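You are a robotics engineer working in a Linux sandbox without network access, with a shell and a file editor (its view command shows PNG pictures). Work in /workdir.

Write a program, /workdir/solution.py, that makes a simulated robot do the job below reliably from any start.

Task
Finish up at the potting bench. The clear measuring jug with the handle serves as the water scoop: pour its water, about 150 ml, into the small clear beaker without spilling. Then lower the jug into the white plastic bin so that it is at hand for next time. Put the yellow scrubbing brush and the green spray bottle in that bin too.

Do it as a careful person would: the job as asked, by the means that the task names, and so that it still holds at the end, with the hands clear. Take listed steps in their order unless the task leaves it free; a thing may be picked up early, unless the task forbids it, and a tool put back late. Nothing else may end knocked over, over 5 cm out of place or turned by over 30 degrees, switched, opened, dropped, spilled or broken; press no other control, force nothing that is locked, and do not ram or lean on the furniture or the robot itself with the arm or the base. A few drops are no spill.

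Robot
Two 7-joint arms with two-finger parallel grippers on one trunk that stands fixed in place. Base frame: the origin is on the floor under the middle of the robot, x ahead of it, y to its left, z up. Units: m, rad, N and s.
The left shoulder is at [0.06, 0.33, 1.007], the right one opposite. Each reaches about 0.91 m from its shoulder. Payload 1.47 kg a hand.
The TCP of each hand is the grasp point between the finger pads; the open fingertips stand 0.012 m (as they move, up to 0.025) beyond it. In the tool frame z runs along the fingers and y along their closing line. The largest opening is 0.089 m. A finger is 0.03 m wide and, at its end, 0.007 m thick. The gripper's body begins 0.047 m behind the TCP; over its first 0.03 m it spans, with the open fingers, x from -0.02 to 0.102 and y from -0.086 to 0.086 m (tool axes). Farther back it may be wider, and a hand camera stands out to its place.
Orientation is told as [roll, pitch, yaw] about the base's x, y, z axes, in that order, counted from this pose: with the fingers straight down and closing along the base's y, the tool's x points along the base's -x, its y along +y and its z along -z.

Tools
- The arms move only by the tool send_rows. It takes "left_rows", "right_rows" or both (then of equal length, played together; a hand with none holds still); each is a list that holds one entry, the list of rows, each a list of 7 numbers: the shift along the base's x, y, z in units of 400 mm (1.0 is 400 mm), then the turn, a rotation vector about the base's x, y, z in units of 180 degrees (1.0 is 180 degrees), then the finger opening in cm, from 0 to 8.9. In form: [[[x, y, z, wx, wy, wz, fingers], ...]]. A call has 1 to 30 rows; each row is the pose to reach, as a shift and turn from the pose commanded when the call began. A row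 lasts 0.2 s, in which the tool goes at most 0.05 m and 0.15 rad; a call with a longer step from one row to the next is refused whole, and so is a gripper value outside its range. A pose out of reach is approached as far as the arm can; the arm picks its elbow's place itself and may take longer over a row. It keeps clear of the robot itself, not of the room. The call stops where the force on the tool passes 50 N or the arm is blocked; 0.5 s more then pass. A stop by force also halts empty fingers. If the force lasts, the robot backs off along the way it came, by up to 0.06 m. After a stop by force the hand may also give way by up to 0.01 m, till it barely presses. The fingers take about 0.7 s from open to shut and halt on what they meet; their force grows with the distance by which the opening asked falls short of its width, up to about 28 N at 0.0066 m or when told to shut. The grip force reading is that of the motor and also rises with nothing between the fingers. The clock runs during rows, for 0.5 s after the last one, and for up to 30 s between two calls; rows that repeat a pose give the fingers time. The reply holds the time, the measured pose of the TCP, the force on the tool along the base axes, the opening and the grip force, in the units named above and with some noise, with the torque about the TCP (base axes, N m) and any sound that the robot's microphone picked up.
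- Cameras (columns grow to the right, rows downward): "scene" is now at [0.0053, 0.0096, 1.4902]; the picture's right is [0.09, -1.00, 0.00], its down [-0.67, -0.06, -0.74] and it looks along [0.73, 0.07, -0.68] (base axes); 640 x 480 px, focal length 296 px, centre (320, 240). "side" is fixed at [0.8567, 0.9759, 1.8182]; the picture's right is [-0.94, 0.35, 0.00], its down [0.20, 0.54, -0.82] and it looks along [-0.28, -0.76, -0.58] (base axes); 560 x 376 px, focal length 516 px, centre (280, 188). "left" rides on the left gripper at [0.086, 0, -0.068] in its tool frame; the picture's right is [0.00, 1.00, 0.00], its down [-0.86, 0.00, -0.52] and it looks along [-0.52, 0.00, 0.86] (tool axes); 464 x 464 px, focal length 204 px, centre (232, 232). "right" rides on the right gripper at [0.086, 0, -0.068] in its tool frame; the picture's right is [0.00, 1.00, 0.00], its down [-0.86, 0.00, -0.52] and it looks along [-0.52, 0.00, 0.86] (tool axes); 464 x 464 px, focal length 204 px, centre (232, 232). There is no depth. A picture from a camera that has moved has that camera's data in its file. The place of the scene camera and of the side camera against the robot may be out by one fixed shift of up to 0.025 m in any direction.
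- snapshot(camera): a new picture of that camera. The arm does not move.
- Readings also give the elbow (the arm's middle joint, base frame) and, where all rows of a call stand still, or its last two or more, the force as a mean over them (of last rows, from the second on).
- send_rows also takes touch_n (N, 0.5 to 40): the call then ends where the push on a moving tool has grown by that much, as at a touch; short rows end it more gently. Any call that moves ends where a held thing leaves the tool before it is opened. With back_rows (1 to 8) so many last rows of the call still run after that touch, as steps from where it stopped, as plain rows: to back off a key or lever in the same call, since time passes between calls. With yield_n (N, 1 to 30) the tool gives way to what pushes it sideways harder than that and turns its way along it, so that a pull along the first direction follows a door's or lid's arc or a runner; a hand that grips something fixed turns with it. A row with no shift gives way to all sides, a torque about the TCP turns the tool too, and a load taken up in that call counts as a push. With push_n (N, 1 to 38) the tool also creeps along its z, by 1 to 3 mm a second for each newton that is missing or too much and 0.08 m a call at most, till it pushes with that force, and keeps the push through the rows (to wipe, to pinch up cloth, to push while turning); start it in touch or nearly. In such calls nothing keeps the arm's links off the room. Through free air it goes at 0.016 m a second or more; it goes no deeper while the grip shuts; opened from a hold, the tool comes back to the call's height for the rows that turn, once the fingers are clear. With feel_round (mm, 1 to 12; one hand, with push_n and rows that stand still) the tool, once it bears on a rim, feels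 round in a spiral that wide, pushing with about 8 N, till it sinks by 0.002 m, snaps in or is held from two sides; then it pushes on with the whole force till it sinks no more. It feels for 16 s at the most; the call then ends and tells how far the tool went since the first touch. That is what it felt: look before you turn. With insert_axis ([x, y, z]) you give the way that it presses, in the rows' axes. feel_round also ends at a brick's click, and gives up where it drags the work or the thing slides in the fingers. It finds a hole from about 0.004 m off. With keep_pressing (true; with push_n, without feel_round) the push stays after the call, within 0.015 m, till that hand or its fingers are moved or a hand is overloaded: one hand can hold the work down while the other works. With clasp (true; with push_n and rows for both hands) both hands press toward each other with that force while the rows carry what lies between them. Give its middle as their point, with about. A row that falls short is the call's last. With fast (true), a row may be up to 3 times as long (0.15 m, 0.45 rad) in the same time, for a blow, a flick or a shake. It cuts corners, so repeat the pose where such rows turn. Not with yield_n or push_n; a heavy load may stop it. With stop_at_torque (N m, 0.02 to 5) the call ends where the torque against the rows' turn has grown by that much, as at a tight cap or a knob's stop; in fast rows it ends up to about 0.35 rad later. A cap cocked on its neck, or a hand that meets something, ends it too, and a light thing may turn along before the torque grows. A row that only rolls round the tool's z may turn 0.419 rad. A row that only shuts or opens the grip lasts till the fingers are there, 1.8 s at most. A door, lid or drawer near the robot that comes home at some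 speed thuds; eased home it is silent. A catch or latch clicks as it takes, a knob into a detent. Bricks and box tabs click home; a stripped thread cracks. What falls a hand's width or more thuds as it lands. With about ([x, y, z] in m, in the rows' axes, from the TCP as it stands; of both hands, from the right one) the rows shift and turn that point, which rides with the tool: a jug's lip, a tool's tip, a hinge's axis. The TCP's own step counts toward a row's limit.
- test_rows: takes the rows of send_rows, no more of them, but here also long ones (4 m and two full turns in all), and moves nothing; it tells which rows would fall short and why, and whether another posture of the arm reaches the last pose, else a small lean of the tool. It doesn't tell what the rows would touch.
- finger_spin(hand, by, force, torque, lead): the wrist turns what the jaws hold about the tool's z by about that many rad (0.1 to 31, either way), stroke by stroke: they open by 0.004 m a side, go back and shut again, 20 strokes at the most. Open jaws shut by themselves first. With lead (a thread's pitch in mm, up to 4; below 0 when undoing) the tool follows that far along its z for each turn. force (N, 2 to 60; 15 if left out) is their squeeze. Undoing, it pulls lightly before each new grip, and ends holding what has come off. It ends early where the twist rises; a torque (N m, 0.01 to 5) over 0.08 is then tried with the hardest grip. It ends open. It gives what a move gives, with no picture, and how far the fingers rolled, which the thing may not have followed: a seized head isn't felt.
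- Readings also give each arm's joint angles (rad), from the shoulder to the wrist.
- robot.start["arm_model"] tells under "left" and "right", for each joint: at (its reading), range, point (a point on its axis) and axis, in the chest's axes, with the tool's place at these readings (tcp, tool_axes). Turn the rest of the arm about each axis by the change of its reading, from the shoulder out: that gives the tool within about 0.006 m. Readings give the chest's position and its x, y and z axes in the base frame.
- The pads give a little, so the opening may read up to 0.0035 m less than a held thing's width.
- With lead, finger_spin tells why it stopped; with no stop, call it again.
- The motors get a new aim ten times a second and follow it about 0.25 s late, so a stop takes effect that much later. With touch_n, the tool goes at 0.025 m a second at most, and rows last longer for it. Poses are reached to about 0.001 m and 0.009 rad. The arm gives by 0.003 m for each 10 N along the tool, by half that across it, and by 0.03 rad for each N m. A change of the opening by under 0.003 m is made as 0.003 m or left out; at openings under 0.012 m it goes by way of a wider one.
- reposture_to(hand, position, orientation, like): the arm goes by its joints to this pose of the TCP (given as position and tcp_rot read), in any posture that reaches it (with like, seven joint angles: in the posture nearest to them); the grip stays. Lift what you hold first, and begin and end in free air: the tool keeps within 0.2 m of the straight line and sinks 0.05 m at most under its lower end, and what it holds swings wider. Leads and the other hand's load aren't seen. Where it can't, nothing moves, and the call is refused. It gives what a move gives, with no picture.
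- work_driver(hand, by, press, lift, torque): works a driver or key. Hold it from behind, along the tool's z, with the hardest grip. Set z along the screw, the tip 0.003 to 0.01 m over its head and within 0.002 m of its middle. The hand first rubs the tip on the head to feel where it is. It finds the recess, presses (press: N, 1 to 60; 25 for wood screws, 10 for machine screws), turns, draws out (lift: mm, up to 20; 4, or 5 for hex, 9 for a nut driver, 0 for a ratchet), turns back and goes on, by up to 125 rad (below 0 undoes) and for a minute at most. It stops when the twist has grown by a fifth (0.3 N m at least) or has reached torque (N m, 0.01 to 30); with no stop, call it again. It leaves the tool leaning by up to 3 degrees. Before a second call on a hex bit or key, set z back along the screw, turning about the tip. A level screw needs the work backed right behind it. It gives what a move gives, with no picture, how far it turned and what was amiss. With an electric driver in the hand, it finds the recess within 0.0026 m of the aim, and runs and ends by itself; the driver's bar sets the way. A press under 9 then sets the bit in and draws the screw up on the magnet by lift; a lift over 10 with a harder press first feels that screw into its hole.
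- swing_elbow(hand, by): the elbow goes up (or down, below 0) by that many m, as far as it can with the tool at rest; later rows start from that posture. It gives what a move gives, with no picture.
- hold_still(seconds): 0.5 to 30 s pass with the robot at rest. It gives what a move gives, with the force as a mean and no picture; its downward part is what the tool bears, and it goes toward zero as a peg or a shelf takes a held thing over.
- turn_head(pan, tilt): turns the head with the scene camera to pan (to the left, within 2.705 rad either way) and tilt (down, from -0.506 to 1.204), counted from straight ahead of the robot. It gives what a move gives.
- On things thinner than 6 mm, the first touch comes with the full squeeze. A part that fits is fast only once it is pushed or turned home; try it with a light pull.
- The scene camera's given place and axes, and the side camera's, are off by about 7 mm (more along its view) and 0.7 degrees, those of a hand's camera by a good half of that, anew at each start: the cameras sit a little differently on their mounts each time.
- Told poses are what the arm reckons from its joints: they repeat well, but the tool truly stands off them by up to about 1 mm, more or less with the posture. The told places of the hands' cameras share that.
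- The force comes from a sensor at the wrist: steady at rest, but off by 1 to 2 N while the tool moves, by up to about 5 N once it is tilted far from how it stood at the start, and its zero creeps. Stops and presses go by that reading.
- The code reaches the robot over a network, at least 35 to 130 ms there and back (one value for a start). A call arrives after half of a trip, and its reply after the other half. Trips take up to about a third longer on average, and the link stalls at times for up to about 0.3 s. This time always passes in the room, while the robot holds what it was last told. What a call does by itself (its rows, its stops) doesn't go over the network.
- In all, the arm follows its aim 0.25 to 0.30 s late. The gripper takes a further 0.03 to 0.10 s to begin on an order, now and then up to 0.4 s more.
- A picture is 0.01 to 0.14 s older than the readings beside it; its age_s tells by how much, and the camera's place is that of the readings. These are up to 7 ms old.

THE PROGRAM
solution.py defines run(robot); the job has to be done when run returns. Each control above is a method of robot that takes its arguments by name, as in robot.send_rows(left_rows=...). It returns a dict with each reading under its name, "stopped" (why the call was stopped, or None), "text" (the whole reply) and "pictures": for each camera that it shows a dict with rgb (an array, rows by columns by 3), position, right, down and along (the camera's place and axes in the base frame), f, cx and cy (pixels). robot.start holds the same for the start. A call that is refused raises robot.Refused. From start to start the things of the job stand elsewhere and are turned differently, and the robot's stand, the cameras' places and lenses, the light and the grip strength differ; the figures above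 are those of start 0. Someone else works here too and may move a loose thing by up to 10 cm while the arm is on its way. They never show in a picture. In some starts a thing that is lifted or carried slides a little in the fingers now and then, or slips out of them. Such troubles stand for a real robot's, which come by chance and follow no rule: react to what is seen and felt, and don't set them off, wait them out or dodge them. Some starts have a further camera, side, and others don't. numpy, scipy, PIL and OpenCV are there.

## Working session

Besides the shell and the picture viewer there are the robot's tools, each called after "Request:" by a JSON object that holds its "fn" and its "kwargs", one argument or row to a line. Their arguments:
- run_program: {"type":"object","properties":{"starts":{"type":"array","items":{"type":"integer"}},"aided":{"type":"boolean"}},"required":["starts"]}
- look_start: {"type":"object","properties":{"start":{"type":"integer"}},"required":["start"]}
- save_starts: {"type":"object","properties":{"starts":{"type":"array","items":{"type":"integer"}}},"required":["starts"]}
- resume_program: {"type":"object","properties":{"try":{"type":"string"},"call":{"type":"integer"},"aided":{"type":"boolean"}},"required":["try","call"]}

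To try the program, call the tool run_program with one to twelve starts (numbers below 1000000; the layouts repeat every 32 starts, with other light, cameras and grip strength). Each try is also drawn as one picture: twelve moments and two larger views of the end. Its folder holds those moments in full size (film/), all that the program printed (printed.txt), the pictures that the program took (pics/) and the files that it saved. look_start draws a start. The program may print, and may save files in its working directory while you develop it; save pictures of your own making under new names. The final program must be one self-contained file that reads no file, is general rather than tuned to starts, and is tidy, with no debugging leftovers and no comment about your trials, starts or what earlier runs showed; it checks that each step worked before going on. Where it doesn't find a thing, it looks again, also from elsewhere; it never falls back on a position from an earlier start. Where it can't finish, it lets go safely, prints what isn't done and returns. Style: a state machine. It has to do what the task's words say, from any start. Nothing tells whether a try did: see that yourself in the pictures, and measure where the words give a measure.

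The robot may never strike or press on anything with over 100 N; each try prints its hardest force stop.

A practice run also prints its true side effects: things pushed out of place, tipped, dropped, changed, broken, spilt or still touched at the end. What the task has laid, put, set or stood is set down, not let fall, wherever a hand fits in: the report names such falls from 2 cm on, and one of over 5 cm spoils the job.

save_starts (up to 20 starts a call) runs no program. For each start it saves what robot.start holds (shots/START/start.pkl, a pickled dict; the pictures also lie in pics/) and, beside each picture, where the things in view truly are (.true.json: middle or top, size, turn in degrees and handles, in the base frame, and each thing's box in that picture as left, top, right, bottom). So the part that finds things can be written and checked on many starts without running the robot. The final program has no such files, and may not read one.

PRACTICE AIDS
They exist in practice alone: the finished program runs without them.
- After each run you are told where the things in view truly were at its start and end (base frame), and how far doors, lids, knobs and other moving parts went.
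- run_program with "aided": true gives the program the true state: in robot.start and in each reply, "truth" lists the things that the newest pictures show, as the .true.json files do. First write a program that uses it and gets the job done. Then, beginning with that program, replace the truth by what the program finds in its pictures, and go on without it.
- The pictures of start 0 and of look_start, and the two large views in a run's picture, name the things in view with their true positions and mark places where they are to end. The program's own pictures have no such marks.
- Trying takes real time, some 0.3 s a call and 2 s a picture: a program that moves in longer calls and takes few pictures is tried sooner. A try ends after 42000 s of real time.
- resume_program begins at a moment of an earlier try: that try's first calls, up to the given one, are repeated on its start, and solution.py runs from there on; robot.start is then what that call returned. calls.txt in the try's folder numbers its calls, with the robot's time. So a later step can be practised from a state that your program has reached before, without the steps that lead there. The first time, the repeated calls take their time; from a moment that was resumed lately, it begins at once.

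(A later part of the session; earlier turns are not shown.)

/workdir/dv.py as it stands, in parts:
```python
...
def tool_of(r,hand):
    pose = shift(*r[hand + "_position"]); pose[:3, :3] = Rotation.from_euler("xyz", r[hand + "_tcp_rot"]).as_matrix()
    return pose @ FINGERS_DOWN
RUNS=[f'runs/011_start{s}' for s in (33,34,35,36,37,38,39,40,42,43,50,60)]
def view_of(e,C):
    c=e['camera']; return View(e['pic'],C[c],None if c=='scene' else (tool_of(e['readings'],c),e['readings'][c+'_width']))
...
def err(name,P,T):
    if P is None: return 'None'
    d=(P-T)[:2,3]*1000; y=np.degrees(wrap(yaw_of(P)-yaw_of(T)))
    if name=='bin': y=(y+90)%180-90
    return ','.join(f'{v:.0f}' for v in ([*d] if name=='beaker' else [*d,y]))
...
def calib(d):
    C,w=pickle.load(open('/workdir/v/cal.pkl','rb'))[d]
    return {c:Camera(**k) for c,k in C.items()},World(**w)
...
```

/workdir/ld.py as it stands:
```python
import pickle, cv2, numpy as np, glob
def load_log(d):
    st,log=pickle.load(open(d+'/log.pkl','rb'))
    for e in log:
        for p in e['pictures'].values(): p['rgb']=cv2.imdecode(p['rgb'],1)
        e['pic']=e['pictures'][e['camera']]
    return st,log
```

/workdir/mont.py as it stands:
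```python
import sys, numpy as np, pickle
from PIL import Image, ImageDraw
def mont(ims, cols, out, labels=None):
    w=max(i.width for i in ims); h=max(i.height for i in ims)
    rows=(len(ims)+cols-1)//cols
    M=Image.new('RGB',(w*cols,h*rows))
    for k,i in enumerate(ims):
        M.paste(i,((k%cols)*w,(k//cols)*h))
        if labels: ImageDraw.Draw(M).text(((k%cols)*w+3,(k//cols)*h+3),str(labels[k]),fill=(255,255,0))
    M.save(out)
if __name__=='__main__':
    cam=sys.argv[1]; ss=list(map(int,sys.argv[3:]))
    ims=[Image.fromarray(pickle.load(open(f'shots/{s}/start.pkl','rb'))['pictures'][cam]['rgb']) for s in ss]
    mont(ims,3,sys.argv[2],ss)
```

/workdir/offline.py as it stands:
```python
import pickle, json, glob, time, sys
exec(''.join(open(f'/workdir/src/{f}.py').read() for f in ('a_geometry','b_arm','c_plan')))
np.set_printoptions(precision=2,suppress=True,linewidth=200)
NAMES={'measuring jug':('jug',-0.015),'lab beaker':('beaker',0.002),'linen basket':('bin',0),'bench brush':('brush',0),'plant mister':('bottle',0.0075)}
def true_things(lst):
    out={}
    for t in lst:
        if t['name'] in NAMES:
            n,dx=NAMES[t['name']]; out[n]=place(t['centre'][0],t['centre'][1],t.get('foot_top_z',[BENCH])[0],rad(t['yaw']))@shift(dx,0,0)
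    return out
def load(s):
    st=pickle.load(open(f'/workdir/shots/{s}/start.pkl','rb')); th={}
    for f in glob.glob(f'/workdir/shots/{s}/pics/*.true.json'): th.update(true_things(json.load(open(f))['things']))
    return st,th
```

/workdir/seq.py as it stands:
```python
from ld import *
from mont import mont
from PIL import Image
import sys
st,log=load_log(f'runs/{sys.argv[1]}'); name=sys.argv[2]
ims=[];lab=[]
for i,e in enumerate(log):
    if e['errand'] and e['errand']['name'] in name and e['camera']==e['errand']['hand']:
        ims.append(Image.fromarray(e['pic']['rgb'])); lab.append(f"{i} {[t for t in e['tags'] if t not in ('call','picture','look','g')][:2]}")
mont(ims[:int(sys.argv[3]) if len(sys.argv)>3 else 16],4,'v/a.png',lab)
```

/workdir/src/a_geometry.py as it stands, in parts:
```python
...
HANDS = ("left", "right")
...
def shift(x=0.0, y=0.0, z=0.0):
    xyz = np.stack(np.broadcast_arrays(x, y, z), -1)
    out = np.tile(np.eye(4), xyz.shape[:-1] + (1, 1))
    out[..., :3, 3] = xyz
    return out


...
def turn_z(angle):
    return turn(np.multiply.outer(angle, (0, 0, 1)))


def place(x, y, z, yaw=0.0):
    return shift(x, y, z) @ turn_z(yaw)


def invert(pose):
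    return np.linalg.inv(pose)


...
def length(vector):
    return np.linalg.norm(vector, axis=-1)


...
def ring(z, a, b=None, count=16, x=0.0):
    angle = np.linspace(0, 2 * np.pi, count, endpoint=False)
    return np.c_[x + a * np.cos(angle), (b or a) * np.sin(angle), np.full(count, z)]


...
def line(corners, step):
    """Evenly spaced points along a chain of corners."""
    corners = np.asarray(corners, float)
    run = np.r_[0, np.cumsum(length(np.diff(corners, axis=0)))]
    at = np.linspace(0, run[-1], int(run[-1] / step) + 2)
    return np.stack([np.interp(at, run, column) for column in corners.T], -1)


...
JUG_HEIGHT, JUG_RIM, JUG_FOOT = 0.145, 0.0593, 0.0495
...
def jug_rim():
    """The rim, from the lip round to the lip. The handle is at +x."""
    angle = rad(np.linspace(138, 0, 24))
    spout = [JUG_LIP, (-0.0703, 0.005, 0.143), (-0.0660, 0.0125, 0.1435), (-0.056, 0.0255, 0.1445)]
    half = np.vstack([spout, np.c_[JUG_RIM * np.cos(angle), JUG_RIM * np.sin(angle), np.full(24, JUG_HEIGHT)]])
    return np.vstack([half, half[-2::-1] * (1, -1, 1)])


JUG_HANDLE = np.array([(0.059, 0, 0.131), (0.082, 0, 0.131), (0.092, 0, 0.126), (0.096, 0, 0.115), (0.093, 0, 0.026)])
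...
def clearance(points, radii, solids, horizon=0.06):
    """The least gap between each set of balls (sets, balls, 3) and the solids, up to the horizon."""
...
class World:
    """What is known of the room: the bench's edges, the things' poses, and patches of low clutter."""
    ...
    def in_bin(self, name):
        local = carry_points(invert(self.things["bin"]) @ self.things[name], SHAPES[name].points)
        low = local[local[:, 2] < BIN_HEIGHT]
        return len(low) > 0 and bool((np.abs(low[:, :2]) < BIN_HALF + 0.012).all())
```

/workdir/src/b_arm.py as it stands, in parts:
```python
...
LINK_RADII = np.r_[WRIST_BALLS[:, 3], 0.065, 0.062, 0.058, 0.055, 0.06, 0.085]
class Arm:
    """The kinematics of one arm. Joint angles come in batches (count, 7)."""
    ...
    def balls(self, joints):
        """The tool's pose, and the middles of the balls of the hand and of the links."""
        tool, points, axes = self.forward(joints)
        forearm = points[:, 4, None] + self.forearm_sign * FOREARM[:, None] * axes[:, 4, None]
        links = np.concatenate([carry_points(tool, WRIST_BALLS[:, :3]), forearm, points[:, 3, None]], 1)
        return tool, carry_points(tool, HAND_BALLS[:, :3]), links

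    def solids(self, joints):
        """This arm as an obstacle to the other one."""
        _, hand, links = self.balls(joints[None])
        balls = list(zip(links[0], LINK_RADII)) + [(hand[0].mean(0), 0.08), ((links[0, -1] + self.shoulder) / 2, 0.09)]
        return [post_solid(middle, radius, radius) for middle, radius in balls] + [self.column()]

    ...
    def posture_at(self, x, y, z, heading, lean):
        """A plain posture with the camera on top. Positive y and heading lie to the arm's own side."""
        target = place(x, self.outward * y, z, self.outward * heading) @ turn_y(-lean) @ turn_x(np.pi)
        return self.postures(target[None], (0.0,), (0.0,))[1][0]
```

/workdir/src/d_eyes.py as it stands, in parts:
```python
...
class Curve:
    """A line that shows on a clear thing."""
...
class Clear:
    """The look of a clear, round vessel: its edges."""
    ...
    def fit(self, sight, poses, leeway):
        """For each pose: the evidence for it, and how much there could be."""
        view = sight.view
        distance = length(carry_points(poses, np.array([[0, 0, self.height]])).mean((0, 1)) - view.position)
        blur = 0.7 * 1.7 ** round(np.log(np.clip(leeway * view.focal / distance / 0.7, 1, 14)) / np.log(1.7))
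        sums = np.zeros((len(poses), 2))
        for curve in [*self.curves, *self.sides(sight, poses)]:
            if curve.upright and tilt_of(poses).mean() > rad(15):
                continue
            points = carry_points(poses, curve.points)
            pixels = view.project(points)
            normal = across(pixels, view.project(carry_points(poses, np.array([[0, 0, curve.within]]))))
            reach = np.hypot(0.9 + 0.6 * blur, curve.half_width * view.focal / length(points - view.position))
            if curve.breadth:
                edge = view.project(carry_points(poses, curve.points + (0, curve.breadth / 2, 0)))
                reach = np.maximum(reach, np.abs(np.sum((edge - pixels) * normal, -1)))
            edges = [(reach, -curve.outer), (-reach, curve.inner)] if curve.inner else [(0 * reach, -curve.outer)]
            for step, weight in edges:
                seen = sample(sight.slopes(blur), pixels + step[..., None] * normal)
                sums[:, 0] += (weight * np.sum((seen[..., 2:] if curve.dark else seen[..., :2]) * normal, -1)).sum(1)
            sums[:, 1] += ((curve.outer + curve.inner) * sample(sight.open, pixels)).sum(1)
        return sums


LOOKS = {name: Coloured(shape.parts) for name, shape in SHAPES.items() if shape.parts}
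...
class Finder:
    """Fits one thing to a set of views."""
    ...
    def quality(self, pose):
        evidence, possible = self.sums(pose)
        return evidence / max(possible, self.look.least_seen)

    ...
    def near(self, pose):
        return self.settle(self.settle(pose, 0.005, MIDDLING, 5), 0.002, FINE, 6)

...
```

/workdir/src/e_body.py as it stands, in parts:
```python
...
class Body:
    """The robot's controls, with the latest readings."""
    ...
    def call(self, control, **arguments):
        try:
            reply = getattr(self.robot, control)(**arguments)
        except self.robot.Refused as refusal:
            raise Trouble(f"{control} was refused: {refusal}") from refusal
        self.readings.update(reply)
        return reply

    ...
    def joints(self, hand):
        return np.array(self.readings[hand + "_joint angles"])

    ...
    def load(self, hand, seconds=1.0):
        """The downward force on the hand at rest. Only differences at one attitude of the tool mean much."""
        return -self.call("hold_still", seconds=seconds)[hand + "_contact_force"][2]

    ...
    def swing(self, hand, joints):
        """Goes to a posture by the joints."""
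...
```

```bash
cd /workdir && cat > t2.py <<'EOF'
from dv import *
for d in RUNS:
    st,log=pickle.load(open(d+'/log.pkl','rb'))
    calls=pickle.load(open(d+'/calls.pkl','rb'))
    arms={h:Arm(st,h) for h in HANDS}
    out=[]
    for h in HANDS:
        a=np.array(st[h+'_joint angles']); b=arms[h].posture_at(0.33, 0.30, 1.29, -0.25, 0.85)
        s=np.linspace(0,1,30)[:,None]; T,hand,links=arms[h].balls(a+s*(b-a)); p=T[:,:3,3]
        dev=length(p-(p[0]+s*(p[-1]-p[0]))).max(); sink=min(p[0,2],p[-1,2])-p[:,2].min()
        o=HANDS[h=='left']; oj=np.array(st[o+'_joint angles']) if h=='left' else arms[o].posture_at(0.33, 0.30, 1.29, -0.25, 0.85)
        g=clearance(links,LINK_RADII,arms[o].solids(oj),0.3)
        out.append(f'{h} dev {dev:.2f} sink {sink:.2f} gap {g[0]:.2f} {g.min():.2f}')
    print(d[-2:],out,[c['args'].get('hand') for c in calls[:3]])
st,log=load_log('runs/011_start36')
for i in (18,19,20):
    print([ (t['name'],t['centre'],t['yaw']) for t in log[i]['truth'] if t['name'] in ('linen basket','measuring jug')])
w=World(**log[21]['world']); print(w.in_bin('jug'), invert(w.things['bin'])@w.things['jug']); print(sed if 0 else '')
EOF
python3 t2.py;  sed -n 30,45p runs/011_start36/printed.txt | cut -c1-150;
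```

```text
33 ['left dev 0.02 sink 0.00 gap 0.22 0.22', 'right dev 0.01 sink 0.00 gap 0.30 0.30'] [None, 'left', 'right']
34 ['left dev 0.01 sink 0.00 gap 0.30 0.30', 'right dev 0.01 sink 0.00 gap 0.30 0.30'] [None, 'left', 'right']
35 ['left dev 0.02 sink 0.00 gap 0.16 0.16', 'right dev 0.01 sink 0.00 gap 0.30 0.30'] [None, 'left', 'right']
36 ['left dev 0.01 sink 0.00 gap 0.17 0.17', 'right dev 0.02 sink 0.00 gap 0.30 0.30'] [None, 'left', 'right']
37 ['left dev 0.06 sink 0.00 gap 0.15 0.15', 'right dev 0.02 sink 0.00 gap 0.30 0.30'] [None, 'left', 'right']
38 ['left dev 0.02 sink 0.00 gap 0.11 0.11', 'right dev 0.02 sink 0.00 gap 0.30 0.30'] [None, None, None]
39 ['left dev 0.03 sink 0.00 gap 0.30 0.29', 'right dev 0.02 sink 0.00 gap 0.27 0.27'] [None, None, None]
40 ['left dev 0.01 sink 0.00 gap 0.13 0.13', 'right dev 0.02 sink 0.00 gap 0.28 0.28'] [None, 'left', 'right']
42 ['left dev 0.02 sink 0.00 gap 0.19 0.19', 'right dev 0.00 sink 0.00 gap 0.30 0.30'] [None, 'left', 'right']
43 ['left dev 0.03 sink 0.00 gap 0.30 0.30', 'right dev 0.02 sink 0.00 gap 0.30 0.30'] [None, None, None]
50 ['left dev 0.02 sink 0.00 gap 0.18 0.18', 'right dev 0.01 sink 0.00 gap 0.30 0.30'] [None, 'left', 'right']
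60 ['left dev 0.01 sink 0.00 gap 0.21 0.21', 'right dev 0.02 sink 0.00 gap 0.30 0.30'] [None, 'left', 'right']
[('measuring jug', [0.65, -0.103, 0.976], 91.0), ('linen basket', [0.76, -0.194, 0.95], -89.0)]
[('measuring jug', [0.65, -0.103, 0.976], 91.0), ('linen basket', [0.76, -0.194, 0.95], -89.0)]
[('measuring jug', [0.65, -0.103, 0.976], 91.0), ('linen basket', [0.76, -0.194, 0.95], -89.0)]
False [[-1.    0.    0.   -0.08]
 [ 0.   -1.    0.   -0.11]
 [ 0.    0.    1.    0.  ]
 [ 0.    0.    0.    1.  ]]

148 s: take
   width 0.0088 0.007 27.8 [-0.6, -0.1, 0.3]
   in hand jug True off [-0.001 -0.002  0.001] yaw -1 tilt 1 0 w 0.0088
   weight 1.7
   in hand jug True off [-0.001 -0.002  0.001] yaw -1 tilt 2 0 w 0.0088
159 s: bring
   stow cost 5.478750491253908
   in hand jug True off [-0.002 -0.001  0.001] yaw -1 tilt 2 0 w 0.0084
174 s: set_down
   in hand jug True off [-0.001 -0.002  0.001] yaw -1 tilt 2 0 w 0.0084
   touch True stopped in row 11 (right hand): the force on the tool changed by as much as was asked; the commanded pose now lies on the row's line, as
   TRUTH CHANGED jug [0.813, -0.213, 1.012] 60.0 -> [0.815, -0.215, 0.976] 59.0 0 at 182.8
183 s: survey
194 s: choose
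   brush [(np.float64(3.3), 'left', False), (np.float64(1.6), 'right', False)]
194 s: approach
```

```bash
cd /workdir && cat > probe2.py <<'EOF'
def run(robot):
    body=Body(robot); arms=body.arms
    body.call("turn_head", pan=0.0, tilt=0.72)
    look={hand: arms[hand].posture_at(0.33, 0.30, 1.29, -0.25, 0.85) for hand in HANDS}
    def attempt(label,hand,j):
        try:
            body.swing(hand,j); print(label,'ok',np.round(body.joints(hand)-j,2)); return True
        except Trouble as t:
            print(label,str(t)[-50:].strip()); return False
    if attempt('direct','left',look['left']): return
    if attempt('again','left',look['left']): return
    attempt('right','right',look['right'])
    if attempt('after right','left',look['left']): return
    a=body.joints('left')
    for s in (0.25,0.5,0.75,1.0):
        attempt(f'share {s}','left',a+s*(look['left']-a))
EOF
cat src/a_geometry.py src/b_arm.py src/e_body.py probe2.py > solution.py
```

```text
(no output)
```

Request:
{"fn": "run_program", "kwargs": {
  "starts": [38,39,43],
  "aided": true
}}

```text
start 38: the program ran to its end; ended at 8 s after 3 calls; force stops 0; side effects: none; picture: runs/012_start38/film.png
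truly, at the start (base frame, m): measuring jug middle [0.513, 0.162, 0.972], turned -42.0 degrees; lab beaker middle [0.45, -0.045, 0.947], turned 56.0 degrees; linen basket middle [0.717, -0.155, 0.95], turned -8.0 degrees; bench brush middle [0.425, -0.252, 0.942], turned 118.0 degrees; plant mister middle [0.701, 0.148, 1.012], turned 1.0 degrees; plant mister trigger middle [0.67, 0.148, 1.08], turned to -0.0 degrees (shut 0.0, open 20.0)
truly, at the end (base frame, m): measuring jug middle [0.513, 0.162, 0.972], turned -42.0 degrees; lab beaker middle [0.45, -0.045, 0.947], turned 56.0 degrees; linen basket middle [0.717, -0.155, 0.95], turned -8.0 degrees; bench brush middle [0.425, -0.252, 0.942], turned 118.0 degrees; plant mister middle [0.701, 0.148, 1.012], turned 1.0 degrees; plant mister trigger middle [0.67, 0.148, 1.08], turned to -0.0 degrees (shut 0.0, open 20.0)
truly, parts that move: plant mister trigger turns from 0 (shut) to 20 (open) degrees: -0 at the start, -0 to -0 on the way, -0 at the end
direct was refused: it found no way there; nothing moved
again ok [-0.75  0.48  0.15 -0.5  -2.65 -2.61  2.65]

start 39: the program ran to its end; ended at 6 s after 3 calls; force stops 0; side effects: none; picture: runs/012_start39/film.png
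truly, at the start (base frame, m): measuring jug middle [0.695, 0.205, 0.972], turned 81.0 degrees; lab beaker middle [0.447, -0.03, 0.947], turned -152.0 degrees; linen basket middle [0.748, -0.1, 0.95], turned -90.0 degrees; bench brush middle [0.586, -0.335, 0.942], turned -179.0 degrees; plant mister middle [0.922, 0.281, 1.012], turned 173.0 degrees
truly, at the end (base frame, m): measuring jug middle [0.695, 0.205, 0.972], turned 81.0 degrees; lab beaker middle [0.447, -0.03, 0.947], turned -152.0 degrees; linen basket middle [0.748, -0.1, 0.95], turned -90.0 degrees; bench brush middle [0.586, -0.335, 0.942], turned -179.0 degrees; plant mister middle [0.922, 0.281, 1.012], turned 173.0 degrees
direct was refused: it found no way there; nothing moved
again ok [-0.75  0.48  0.15 -0.51 -2.65 -2.62  2.65]

start 43: the program ran to its end; ended at 7 s after 3 calls; force stops 0; side effects: none; picture: runs/012_start43/film.png
truly, at the start (base frame, m): measuring jug middle [0.652, 0.191, 0.972], turned 73.0 degrees; lab beaker middle [0.496, 0.051, 0.947], turned -161.0 degrees; linen basket middle [0.781, -0.228, 0.95], turned -165.0 degrees; bench brush middle [0.462, -0.221, 0.942], turned -154.0 degrees; plant mister middle [0.791, 0.164, 1.012], turned -86.0 degrees
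truly, at the end (base frame, m): measuring jug middle [0.652, 0.191, 0.972], turned 73.0 degrees; lab beaker middle [0.496, 0.051, 0.947], turned -161.0 degrees; linen basket middle [0.781, -0.228, 0.95], turned -165.0 degrees; bench brush middle [0.462, -0.221, 0.942], turned -154.0 degrees; plant mister middle [0.791, 0.164, 1.012], turned -86.0 degrees
direct was refused: it found no way there; nothing moved
again ok [-0.76  0.48  0.16 -0.5  -2.64 -2.62  2.65]
```

```bash
cd /workdir && cat > t2.py <<'EOF'
from dv import *
for d in RUNS:
    calls=pickle.load(open(d+'/calls.pkl','rb'))
    out=[]
    for c in calls:
        if c['name']=='reposture_to':
            h=c['args']['hand']; dj=np.array(c['reply'][h+'_joint angles'])-c['args']['like']
            out.append(f"{h[0]}{np.abs(dj).max():.2f}"+('L' if abs(c['args']['like'][3]-2.25)<0.01 else 'P' if abs(c['args']['like'][3]-1.71)<0.01 else ''))
    print(d[-2:],' '.join(out))
print([c['reply']['text'] for c in calls if c['name']=='reposture_to'][0])
EOF
python3 t2.py
```

```text
33 l2.65L r2.65L l0.01P r0.06 r2.64L l2.65L l0.00P r0.02 r2.66L l2.64L r0.00P l0.03 l2.65L r2.65L
34 l2.64L r2.66L r0.00P l0.05 l0.01L r2.65L l0.01P r0.01L r2.65L l2.65L l0.01P r0.01 r2.66L l2.65L r0.03P l0.18 l2.66L r2.64L
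35 l2.64L r2.65L r0.01P l0.00 l2.65L r2.64L l0.01P r0.03 r2.64L l2.65L r0.01P l0.09 l2.65L r2.65L
36 l2.65L r2.65L r0.01P l0.03 l2.65L r2.64L l0.01P r0.07 r2.65L l2.65L l0.00P r0.07 r2.65L l2.66L r0.00P l0.01 l2.65L r2.65L
37 l2.64L r2.65L l0.01P r0.16 r2.66L l2.65L l0.02P r0.01 r2.66L l2.65L l0.00P r0.03 r2.66L l2.65L
38 l0.00P r0.02 r2.64L l2.64L l0.01P r0.04 r2.64L l2.65L r0.01P l0.06 l2.65L r2.65L
39 r0.00P l0.11 l2.64L r2.65L l0.01P r0.05 r2.64L l2.65L r0.00P l0.01 l2.65L r2.64L
40 l2.65L r2.65L r0.01P l0.06 l2.67L r2.65L l0.00P r0.00 r2.65L l2.65L r0.00P l0.05 l2.65L r2.65L
42 l2.65L r2.65L l0.01P r0.02 r2.64L l2.65L r0.01P l0.09 l2.66L r2.64L l0.02P r0.01 r2.65L l2.65L r0.03P l0.02 l2.65L r2.65L
43 r0.01P l0.01 l2.65L r2.66L l0.00P r0.01 r0.01L l2.65L r0.01P l0.04 l0.03 l2.36L l0.01L r2.65L
50 l2.65L r2.66L r0.01P l0.02 l0.02L r2.65L l0.00P r0.01 r2.65L l2.65L r0.00P l0.02 l2.64L r2.65L
60 l2.66L r2.66L l0.00P r0.05 r2.65L l2.65L l0.03P r0.01 r2.65L l2.65L r0.01P l0.03 l2.65L r2.65L
time_s: 7.5
left_position: [0.33, 0.3005, 1.2902]
left_tcp_rot: [-0.004, 0.852, 2.894]
left_contact_force: [-1.7, 0.4, -0.7]
left_moment: [-0.04, -0.21, 0.05]
left_width: 0.0888
left_grasp_force: 0.0
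left_joint angles: [-0.782, -0.632, 0.138, 1.742, -2.429, -1.426, 2.368]
left_elbow: [-0.028, 0.2319, 1.2739]
right_position: [0.3544, -0.1674, 1.2368]
right_tcp_rot: [0.0, 0.0, -0.002]
right_contact_force: [-0.3, 0.1, 0.1]
right_moment: [-0.02, -0.05, 0.0]
right_width: 0.0888
right_grasp_force: 0.1
right_joint angles: [1.211, -0.372, -0.478, 1.557, -0.178, 1.915, -2.438]
right_elbow: [0.061, -0.3969, 1.2969]
chest position: [0.0002, 0.0, 1.0071]
chest axes: [[1.0, 0.0, -0.0001], [0.0, 1.0, -0.0001], [0.0001, 0.0001, 1.0]]
head pan, tilt: [0.0, 0.723]
```

```bash
cd /workdir && cat > probe2.py <<'EOF'
def run(robot):
    body=Body(robot); arms=body.arms
    body.call("turn_head", pan=0.0, tilt=0.72)
    parked={hand: arms[hand].posture_at(0.30, 0.58, 1.28, -0.55, 0.9) for hand in HANDS}
    def attempt(label,hand,j):
        t0=body.readings['time_s']
        try:
            body.swing(hand,j); print(label,np.round(j,2),'off',np.round(np.abs(body.joints(hand)-j).max(),2),round(body.readings['time_s']-t0,1)); return True
        except Trouble as t:
            print(label,np.round(j,2),'REFUSED'); return False
    for h in HANDS: attempt('park',h,parked[h])
    for k,args in enumerate([(0.33,0.30,1.29,-0.25,0.85),(0.36,0.30,1.29,-0.25,0.85),(0.40,0.30,1.29,-0.25,0.85),(0.36,0.30,1.25,-0.25,0.85),(0.33,0.30,1.29,-0.25,0.7),(0.36,0.30,1.28,-0.25,0.75),(0.33,0.22,1.29,-0.35,0.85),(0.35,0.40,1.29,-0.35,0.85)]):
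        h=HANDS[k%2]
        attempt(str(args),h,arms[h].posture_at(*args))
        attempt('  park',h,parked[h])
EOF
cat src/a_geometry.py src/b_arm.py src/e_body.py probe2.py > solution.py
```

```text
(no output)
```

Request:
{"fn": "run_program", "kwargs": {
  "starts": [38],
  "aided": true
}}

```text
start 38: the program ran to its end; ended at 109 s after 19 calls; force stops 0; side effects: none; picture: runs/013_start38/film.png
truly, at the start (base frame, m): measuring jug middle [0.513, 0.162, 0.972], turned -42.0 degrees; lab beaker middle [0.45, -0.045, 0.947], turned 56.0 degrees; linen basket middle [0.717, -0.155, 0.95], turned -8.0 degrees; bench brush middle [0.425, -0.252, 0.942], turned 118.0 degrees; plant mister middle [0.701, 0.148, 1.012], turned 1.0 degrees; plant mister trigger middle [0.67, 0.148, 1.08], turned to -0.0 degrees (shut 0.0, open 20.0)
truly, at the end (base frame, m): measuring jug middle [0.513, 0.162, 0.972], turned -42.0 degrees; lab beaker middle [0.45, -0.045, 0.947], turned 56.0 degrees; linen basket middle [0.717, -0.155, 0.95], turned -8.0 degrees; bench brush middle [0.425, -0.252, 0.942], turned 118.0 degrees; plant mister middle [0.701, 0.148, 1.012], turned 1.0 degrees
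truly, parts that move: plant mister trigger turns from 0 (shut) to 20 (open) degrees: -0 at the start, -0 to -0 on the way, -0 at the end
park [-0.85 -0.34 -0.42  1.71  0.78  1.87 -1.58] off 0.01 2.5
park [-0.85 -0.34 -0.42  1.71  0.78  1.87 -1.58] off 0.0 2.9
(0.33, 0.3, 1.29, -0.25, 0.85) [-0.03 -1.11 -0.01  2.25  0.22  1.19 -0.29] off 2.64 5.6
  park [-0.85 -0.34 -0.42  1.71  0.78  1.87 -1.58] off 0.0 6.9
(0.36, 0.3, 1.29, -0.25, 0.85) [-0.01 -1.03 -0.02  2.23  0.21  1.12 -0.28] off 2.64 6.7
  park [-0.85 -0.34 -0.42  1.71  0.78  1.87 -1.58] off 0.02 6.8
(0.4, 0.3, 1.29, -0.25, 0.85) [ 0.02 -0.91 -0.02  2.2   0.2   1.03 -0.28] off 2.63 6.9
  park [-0.85 -0.34 -0.42  1.71  0.78  1.87 -1.58] off 0.01 5.6
(0.36, 0.3, 1.25, -0.25, 0.85) [ 0.   -1.1  -0.02  2.38  0.21  1.04 -0.29] off 2.48 5.6
  park [-0.85 -0.34 -0.42  1.71  0.78  1.87 -1.58] off 0.02 7.1
(0.33, 0.3, 1.29, -0.25, 0.7) [ 0.01 -0.99 -0.02  2.11  0.15  1.35 -0.24] off 2.88 7.8
  park [-0.85 -0.34 -0.42  1.71  0.78  1.87 -1.58] off 0.01 7.1
(0.36, 0.3, 1.28, -0.25, 0.75) [ 0.01 -0.97 -0.02  2.18  0.17  1.21 -0.26] off 2.69 7.1
  park [-0.85 -0.34 -0.42  1.71  0.78  1.87 -1.58] off 0.02 5.5
(0.33, 0.22, 1.29, -0.35, 0.85) [ 0.42 -1.07  0.    2.25 -0.06  1.11  0.07] off 2.49 6.4
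  park [-0.85 -0.34 -0.42  1.71  0.78  1.87 -1.58] off 0.01 6.9
(0.35, 0.4, 1.29, -0.35, 0.85) [-0.49 -0.89 -0.12  2.12  0.57  1.37 -0.9 ] off 3.01 5.5
  park [-0.85 -0.34 -0.42  1.71  0.78  1.87 -1.58] off 0.01 5.5
```

```bash
cd /workdir && cat > t2.py <<'EOF'
from dv import *
rows=[]
for d in RUNS:
    calls=pickle.load(open(d+'/calls.pkl','rb')); last={}
    for c in calls:
        if c['name']=='reposture_to':
            h=c['args']['hand']; like=np.array(c['args']['like']); dj=np.array(c['reply'][h+'_joint angles'])-like
            if abs(like[3]-2.25)<0.01:
                if np.abs(dj).max()<0.3: print(d[-2:],h,'from',last[h])
            elif abs(like[3]-1.71)>0.01: rows.append(np.r_[like,np.abs(dj).max(),c['reply'][h+'_elbow']])
        for h in HANDS:
            if h+'_joint angles' in c['reply']: last[h]=np.array(c['reply'][h+'_joint angles'])
rows=np.array(rows); print(rows[np.argsort(rows[:,1])][:14]); print(rows[np.argsort(-rows[:,7])][:8])
EOF
python3 t2.py
```

```text
34 left from [ 1.    0.69 -0.92  0.85  0.77  1.42 -0.76]
34 right from [-0.8  -0.63  0.14  1.74 -2.42 -1.43  2.36]
43 right from [ 0.27  0.57 -0.29  0.94 -0.04  1.46  0.82]
43 left from [-2.4  -0.94 -0.35  2.08  1.64  2.9  -1.25]
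50 left from [ 0.52  0.54 -0.01  1.12  0.39  0.76 -0.68]
[[ 2.26 -0.76 -1.64  0.94 -0.51  2.33 -2.59  0.05  0.23  0.46  1.21]
 [ 0.15 -0.62 -0.05  2.4   0.3   0.92 -0.69  0.01 -0.06 -0.35  1.28]
 [ 0.14 -0.61  0.08  2.38  0.64  0.76 -1.    0.02 -0.06  0.35  1.28]
 [ 0.03 -0.6  -0.02  2.24 -0.26  1.42  1.27  0.01 -0.06 -0.33  1.28]
 [-0.38 -0.58 -0.01  2.21  0.25  1.51 -1.56  0.03 -0.05 -0.29  1.28]
 [ 0.22 -0.55  0.01  2.19 -0.26  1.47  1.49  0.03 -0.05 -0.35  1.29]
 [ 0.08 -0.52 -0.09  2.21 -0.2   1.23  0.61  0.01 -0.04 -0.34  1.29]
 [-0.18 -0.52  0.11  2.2  -0.15  1.29  0.88  0.01 -0.04 -0.3   1.29]
 [ 0.49 -0.48 -0.21  2.19 -0.06  1.17 -0.14  0.01 -0.01 -0.38  1.29]
 [ 0.59 -0.42  0.01  2.1  -0.25  1.41  1.4   0.    0.   -0.37  1.3 ]
 [ 0.63 -0.35 -0.17  2.08 -0.04  1.14 -0.08  0.01  0.02 -0.37  1.3 ]
 [ 0.1  -0.23 -0.09  1.9   0.21  1.6  -2.06  0.04  0.04 -0.34  1.3 ]
 [ 0.2  -0.18  0.13  2.07 -1.38  0.73  1.67  0.03  0.06  0.32  1.3 ]
 [ 0.46 -0.16 -0.55  1.84  0.68  1.65 -1.96  0.    0.07  0.36  1.3 ]]
[[ 0.67  0.06 -0.04  1.8  -1.32  1.06  1.71  0.18  0.12  0.29  1.3 ]
 [ 1.05  0.02  0.08  1.64 -0.61  1.37  1.58  0.16  0.08 -0.28  1.3 ]
 [ 0.48  0.37 -0.78  1.26  0.87  1.67 -1.79  0.11  0.2   0.3   1.27]
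 [ 0.45  0.22  0.1   1.27 -0.64  1.32  1.12  0.09  0.16  0.28  1.28]
 [ 0.09  0.27 -0.18  1.3   0.64  2.14 -2.36  0.09  0.19  0.33  1.28]
 [ 0.18 -0.16 -0.08  1.85  0.25  1.47 -1.67  0.07  0.06 -0.33  1.3 ]
 [ 0.08 -0.   -0.07  1.73  0.8   1.28 -1.63  0.07  0.11 -0.33  1.3 ]
 [ 0.11 -0.16 -0.04  1.93  0.79  1.1  -1.51  0.06  0.07  0.33  1.31]]
```

```bash
cd /workdir && cat mont.py; cat > t3.py <<'EOF'
from dv import *
ims=[];lab=[]
for d in RUNS[:8]:
    st,log=load_log(d)
    for i,e in enumerate(log):
        if e['tags'][3]=='set_down' and e['errand']['name']=='jug':
            ims.append(Image.fromarray(e['pic']['rgb'])); lab.append(f'{d[-2:]} {i}')
mont(ims[:8],4,'v/a.png',lab)
EOF
python3 t3.py
```

```text
import sys, numpy as np, pickle
from PIL import Image, ImageDraw
def mont(ims, cols, out, labels=None):
    w=max(i.width for i in ims); h=max(i.height for i in ims)
    rows=(len(ims)+cols-1)//cols
    M=Image.new('RGB',(w*cols,h*rows))
    for k,i in enumerate(ims):
        M.paste(i,((k%cols)*w,(k//cols)*h))
        if labels: ImageDraw.Draw(M).text(((k%cols)*w+3,(k//cols)*h+3),str(labels[k]),fill=(255,255,0))
    M.save(out)
if __name__=='__main__':
    cam=sys.argv[1]; ss=list(map(int,sys.argv[3:]))
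    ims=[Image.fromarray(pickle.load(open(f'shots/{s}/start.pkl','rb'))['pictures'][cam]['rgb']) for s in ss]
    mont(ims,3,sys.argv[2],ss)
```

View /workdir/v/a.png

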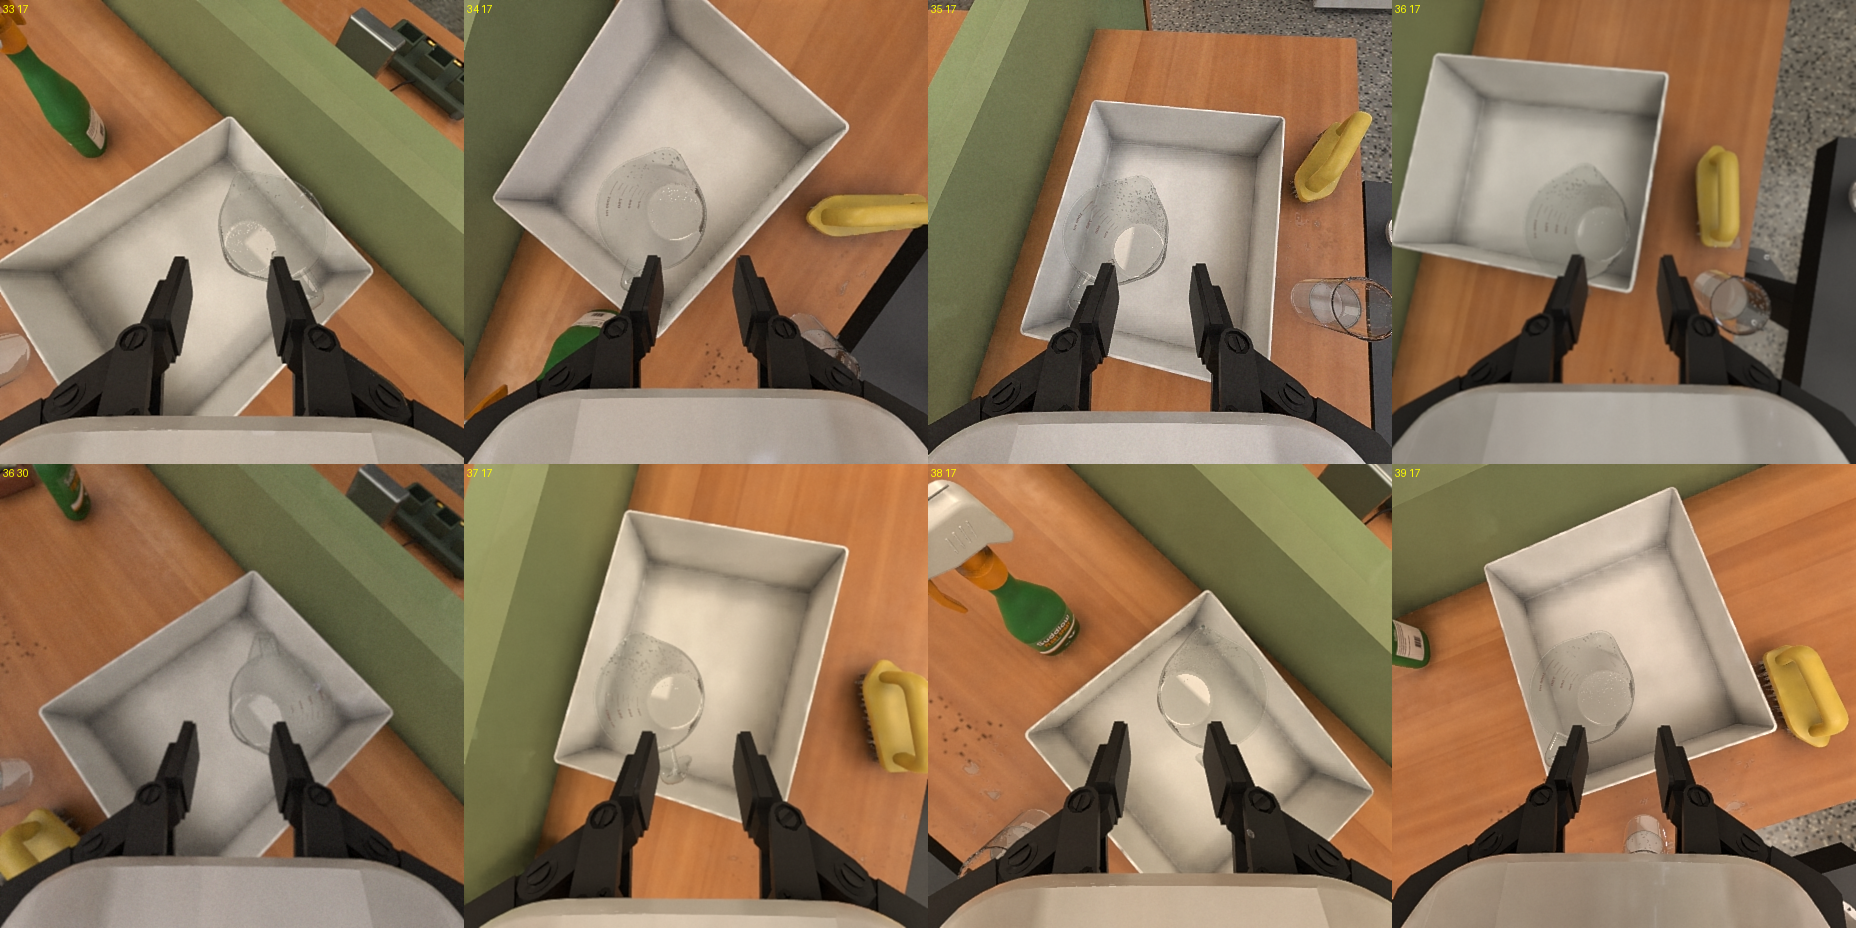

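```bash
cd /workdir && sed -i 's/sums\[:, 1\] += ((curve.outer + curve.inner) \* sample/sums[:, 1] += (abs(curve.outer + curve.inner) * sample/' src/d_eyes.py && cat > t3.py <<'EOF'
from dv import *
D=[]
for d in RUNS:
    st,log=load_log(d); C,w0=calib(d)
    for i,e in enumerate(log):
        if e['tags'][3]=='set_down' and e['errand']['name']=='jug':
            w=replace(w0,things={**e['world']['things'],**true_things(e['truth'])})
            if w.in_bin('jug') or d[-2:]=='36': D.append((d[-2:],view_of(e,C),w,e['truth'],[view_of(x,C) for x in log[i+1:i+4]]))
for label,sw,curves in [
 ('rim+foot',0.0,[Curve(line(jug_rim(), 0.008) - (0, 0, 0.001), JUG_HEIGHT, 1.0),Curve(ring(0.004, 0.047, count=30), 0.004, -1.0)]),
 ('rim+foot+side',0.5,[Curve(line(jug_rim(), 0.008) - (0, 0, 0.001), JUG_HEIGHT, 1.0),Curve(ring(0.004, 0.047, count=30), 0.004, -1.0)]),
 ('rim+foot+handle',0.0,[Curve(line(jug_rim(), 0.008) - (0, 0, 0.001), JUG_HEIGHT, 1.0),Curve(ring(0.004, 0.047, count=30), 0.004, -1.0),Curve(line(JUG_HANDLE, 0.01), 0.07, 0.5, 0.5, 0.004, breadth=0.02)]),
 ]:
    LOOKS['jug']=Clear(JUG_FOOT, JUG_RIM, JUG_HEIGHT, sw, curves); print(label)
    for s,v,w,truth,sv in D:
        F=Finder('jug',[v],w); T=w.things['jug']; P=F.near(shift(0.006,-0.006)@T@turn_z(0.08))
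        wrong=[F.quality(F.near(w.things['bin']@place(x,y,0.004,1.0))) for x in (-0.07,0.07) for y in (-0.1,0,0.1) if length((w.things['bin']@place(x,y,0))[:2,3]-T[:2,3])>0.07]
        G=Finder('jug',sv,w); Q=G.near(shift(0.006,-0.006)@T@turn_z(0.08))
        print('  ',s,err('jug',P,T),f'q{F.quality(P):.2f} wrong {max(wrong):.2f}','| survey',err('jug',Q,T),f'q{G.quality(Q):.2f}')
EOF
python3 t3.py
```

```text
rim+foot
   33 3,0,2 q0.29 wrong 0.24 | survey 11,-7,-3 q0.19
   34 0,-1,-2 q0.29 wrong 0.14 | survey 2,-2,-13 q0.12
   35 -0,-0,-0 q0.34 wrong 0.23 | survey 2,-3,-6 q0.14
   36 -1,-2,2 q0.21 wrong 0.15 | survey -2,-3,-5 q0.16
   36 -2,0,-2 q0.13 wrong 0.22 | survey 8,-20,-5 q0.18
   37 -2,0,-3 q0.37 wrong 0.23 | survey 17,-9,6 q0.14
   38 -2,2,11 q0.16 wrong 0.27 | survey 10,-1,1 q0.20
   39 -1,-2,-0 q0.28 wrong 0.19 | survey 25,3,12 q0.06
   42 0,1,1 q0.31 wrong 0.19 | survey 9,-6,11 q0.09
   43 -2,4,4 q0.27 wrong 0.23 | survey -5,-0,2 q0.11
   50 0,-1,17 q0.21 wrong 0.29 | survey 7,-2,14 q0.16
   60 1,-1,-2 q0.22 wrong 0.24 | survey 7,-3,0 q0.07
rim+foot+side
   33 1,-1,-1 q0.30 wrong 0.23 | survey 12,-3,20 q0.18
   34 0,-1,-2 q0.29 wrong 0.13 | survey 1,-1,-11 q0.16
   35 -0,-0,-1 q0.38 wrong 0.22 | survey 1,-3,-3 q0.17
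   36 -1,-2,1 q0.22 wrong 0.16 | survey -1,-3,-8 q0.16
   36 -3,-0,-3 q0.16 wrong 0.21 | survey 8,-20,-5 q0.17
   37 -2,0,-3 q0.37 wrong 0.21 | survey 16,-9,6 q0.16
   38 -2,2,-2 q0.17 wrong 0.25 | survey 10,-1,1 q0.19
   39 -0,-2,-1 q0.28 wrong 0.18 | survey -5,-1,2 q0.10
   42 0,1,1 q0.30 wrong 0.14 | survey 8,-5,10 q0.12
   43 2,1,-4 q0.24 wrong 0.13 | survey -1,1,-1 q0.12
   50 0,-1,17 q0.25 wrong 0.28 | survey 7,-2,14 q0.17
   60 1,-1,-3 q0.26 wrong 0.23 | survey 7,-2,0 q0.10
rim+foot+handle
   33 3,0,2 q0.27 wrong 0.23 | survey 12,-7,-2 q0.17
   34 -0,-0,-2 q0.28 wrong 0.18 | survey 1,-1,-3 q0.13
   35 -0,-0,-1 q0.34 wrong 0.19 | survey 2,-3,-8 q0.13
   36 -1,-2,4 q0.21 wrong 0.15 | survey -2,-4,-1 q0.24
   36 -2,-0,-1 q0.12 wrong 0.17 | survey 10,-11,14 q0.14
   37 -2,-0,-1 q0.31 wrong 0.20 | survey 18,-8,-3 q0.13
   38 -2,2,10 q0.16 wrong 0.22 | survey 8,-1,-1 q0.19
   39 -1,-2,-1 q0.28 wrong 0.16 | survey 15,-1,18 q0.06
   42 0,1,1 q0.31 wrong 0.17 | survey 8,-4,1 q0.08
   43 2,-0,1 q0.26 wrong 0.19 | survey 0,1,1 q0.09
   50 0,-2,8 q0.20 wrong 0.29 | survey 7,-1,2 q0.15
   60 1,-1,-2 q0.22 wrong 0.18 | survey 7,-3,-1 q0.10
```

```bash
cd /workdir && cat > t3.py <<'EOF'
from dv import *
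for d in RUNS:
    st,log=pickle.load(open(d+'/log.pkl','rb'))
    for i,e in enumerate(log):
        E=e['errand']
        if E and E['name']=='bottle' and E['hold'] is not None:
            g=E['grip']; t=true_things(e['truth'])['bottle']; a=invert(t)@tool_of(e['readings'],E['hand'])
            print(d[-2:],i,np.round(g[:3,3],3),np.round(a[:3,3]*1000),'z',g[:3,2],'x',g[:3,0],e['readings'][E['hand']+'_width']); break
print([t for t in e['truth'] if 'mister' in t['name']])
st,log=pickle.load(open('runs/011_start38/log.pkl','rb')); print([t for t in log[44]['truth'] if 'mister' in t['name']])
st,log=pickle.load(open('runs/011_start40/log.pkl','rb')); print([t for t in log[17]['truth'] if 'jug' in t['name']])
EOF
python3 t3.py; python3 seq.py 011_start35 bottle 8
```

```text
33 36 [0.   0.   0.15] [  1.  -1. 152.] z [-0.    0.98 -0.21] x [-0.    0.21  0.98] 0.0321
34 41 [0.   0.   0.21] [ -0.   1. 206.] z [-0.94  0.   -0.34] x [-0.34  0.    0.94] 0.024
35 36 [0.   0.   0.21] [  1.   0. 206.] z [-0.64  0.   -0.77] x [-0.77  0.    0.64] 0.032
36 49 [-0.01  0.    0.21] [-13.   1. 206.] z [ 0.94 -0.   -0.34] x [ 0.34 -0.    0.94] 0.0239
38 36 [-0.01  0.    0.21] [ -9.   0. 209.] z [ 0.64 -0.   -0.77] x [ 0.77 -0.    0.64] 0.0242
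39 36 [0.   0.   0.21] [ -1.   0. 207.] z [-0.94  0.   -0.34] x [-0.34  0.    0.94] 0.0239
40 34 [0.   0.   0.15] [  2.   2. 152.] z [-0.   -0.98 -0.21] x [-0.   -0.21  0.98] 0.0325
42 49 [0.   0.   0.21] [ -0.  -0. 206.] z [-0.94  0.   -0.34] x [-0.34  0.    0.94] 0.0239
43 36 [0.   0.   0.15] [  1.   1. 152.] z [-0.33  0.92 -0.21] x [-0.07  0.2   0.98] 0.0321
50 36 [0.   0.   0.15] [  2.   2. 152.] z [-0.   -0.98 -0.21] x [-0.   -0.21  0.98] 0.032
60 36 [0.   0.   0.21] [ -1.   0. 206.] z [-0.94  0.   -0.34] x [-0.34  0.    0.94] 0.0241
[{'name': 'plant mister', 'centre': [0.73, 0.296, 1.012], 'size': [0.099, 0.052, 0.225], 'yaw': -154.0, 'tilt': 0, 'foot_top_z': [0.9, 1.125]}, {'name': 'plant mister trigger', 'centre': [0.758, 0.31, 1.08], 'handles': [[0.764, 0.313, 1.075]], 'moves': 'turns', 'axis': [-0.44, 0.9, 0.0], 'pivot': [0.754, 0.308, 1.103], 'now': -0.0, 'shut_open': [0.0, 20.0]}]
[{'name': 'plant mister', 'centre': [0.52, 0.065, 0.922], 'size': [0.099, 0.052, 0.225], 'yaw': -69.0, 'tilt': 95, 'foot_top_z': [0.886, 0.959]}]
[{'name': 'measuring jug', 'centre': [0.625, 0.066, 0.948], 'size': [0.173, 0.12, 0.145], 'yaw': 155.0, 'tilt': 86, 'foot_top_z': [0.851, 1.046], 'handles': [[0.562, 0.102, 0.913]]}]
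```

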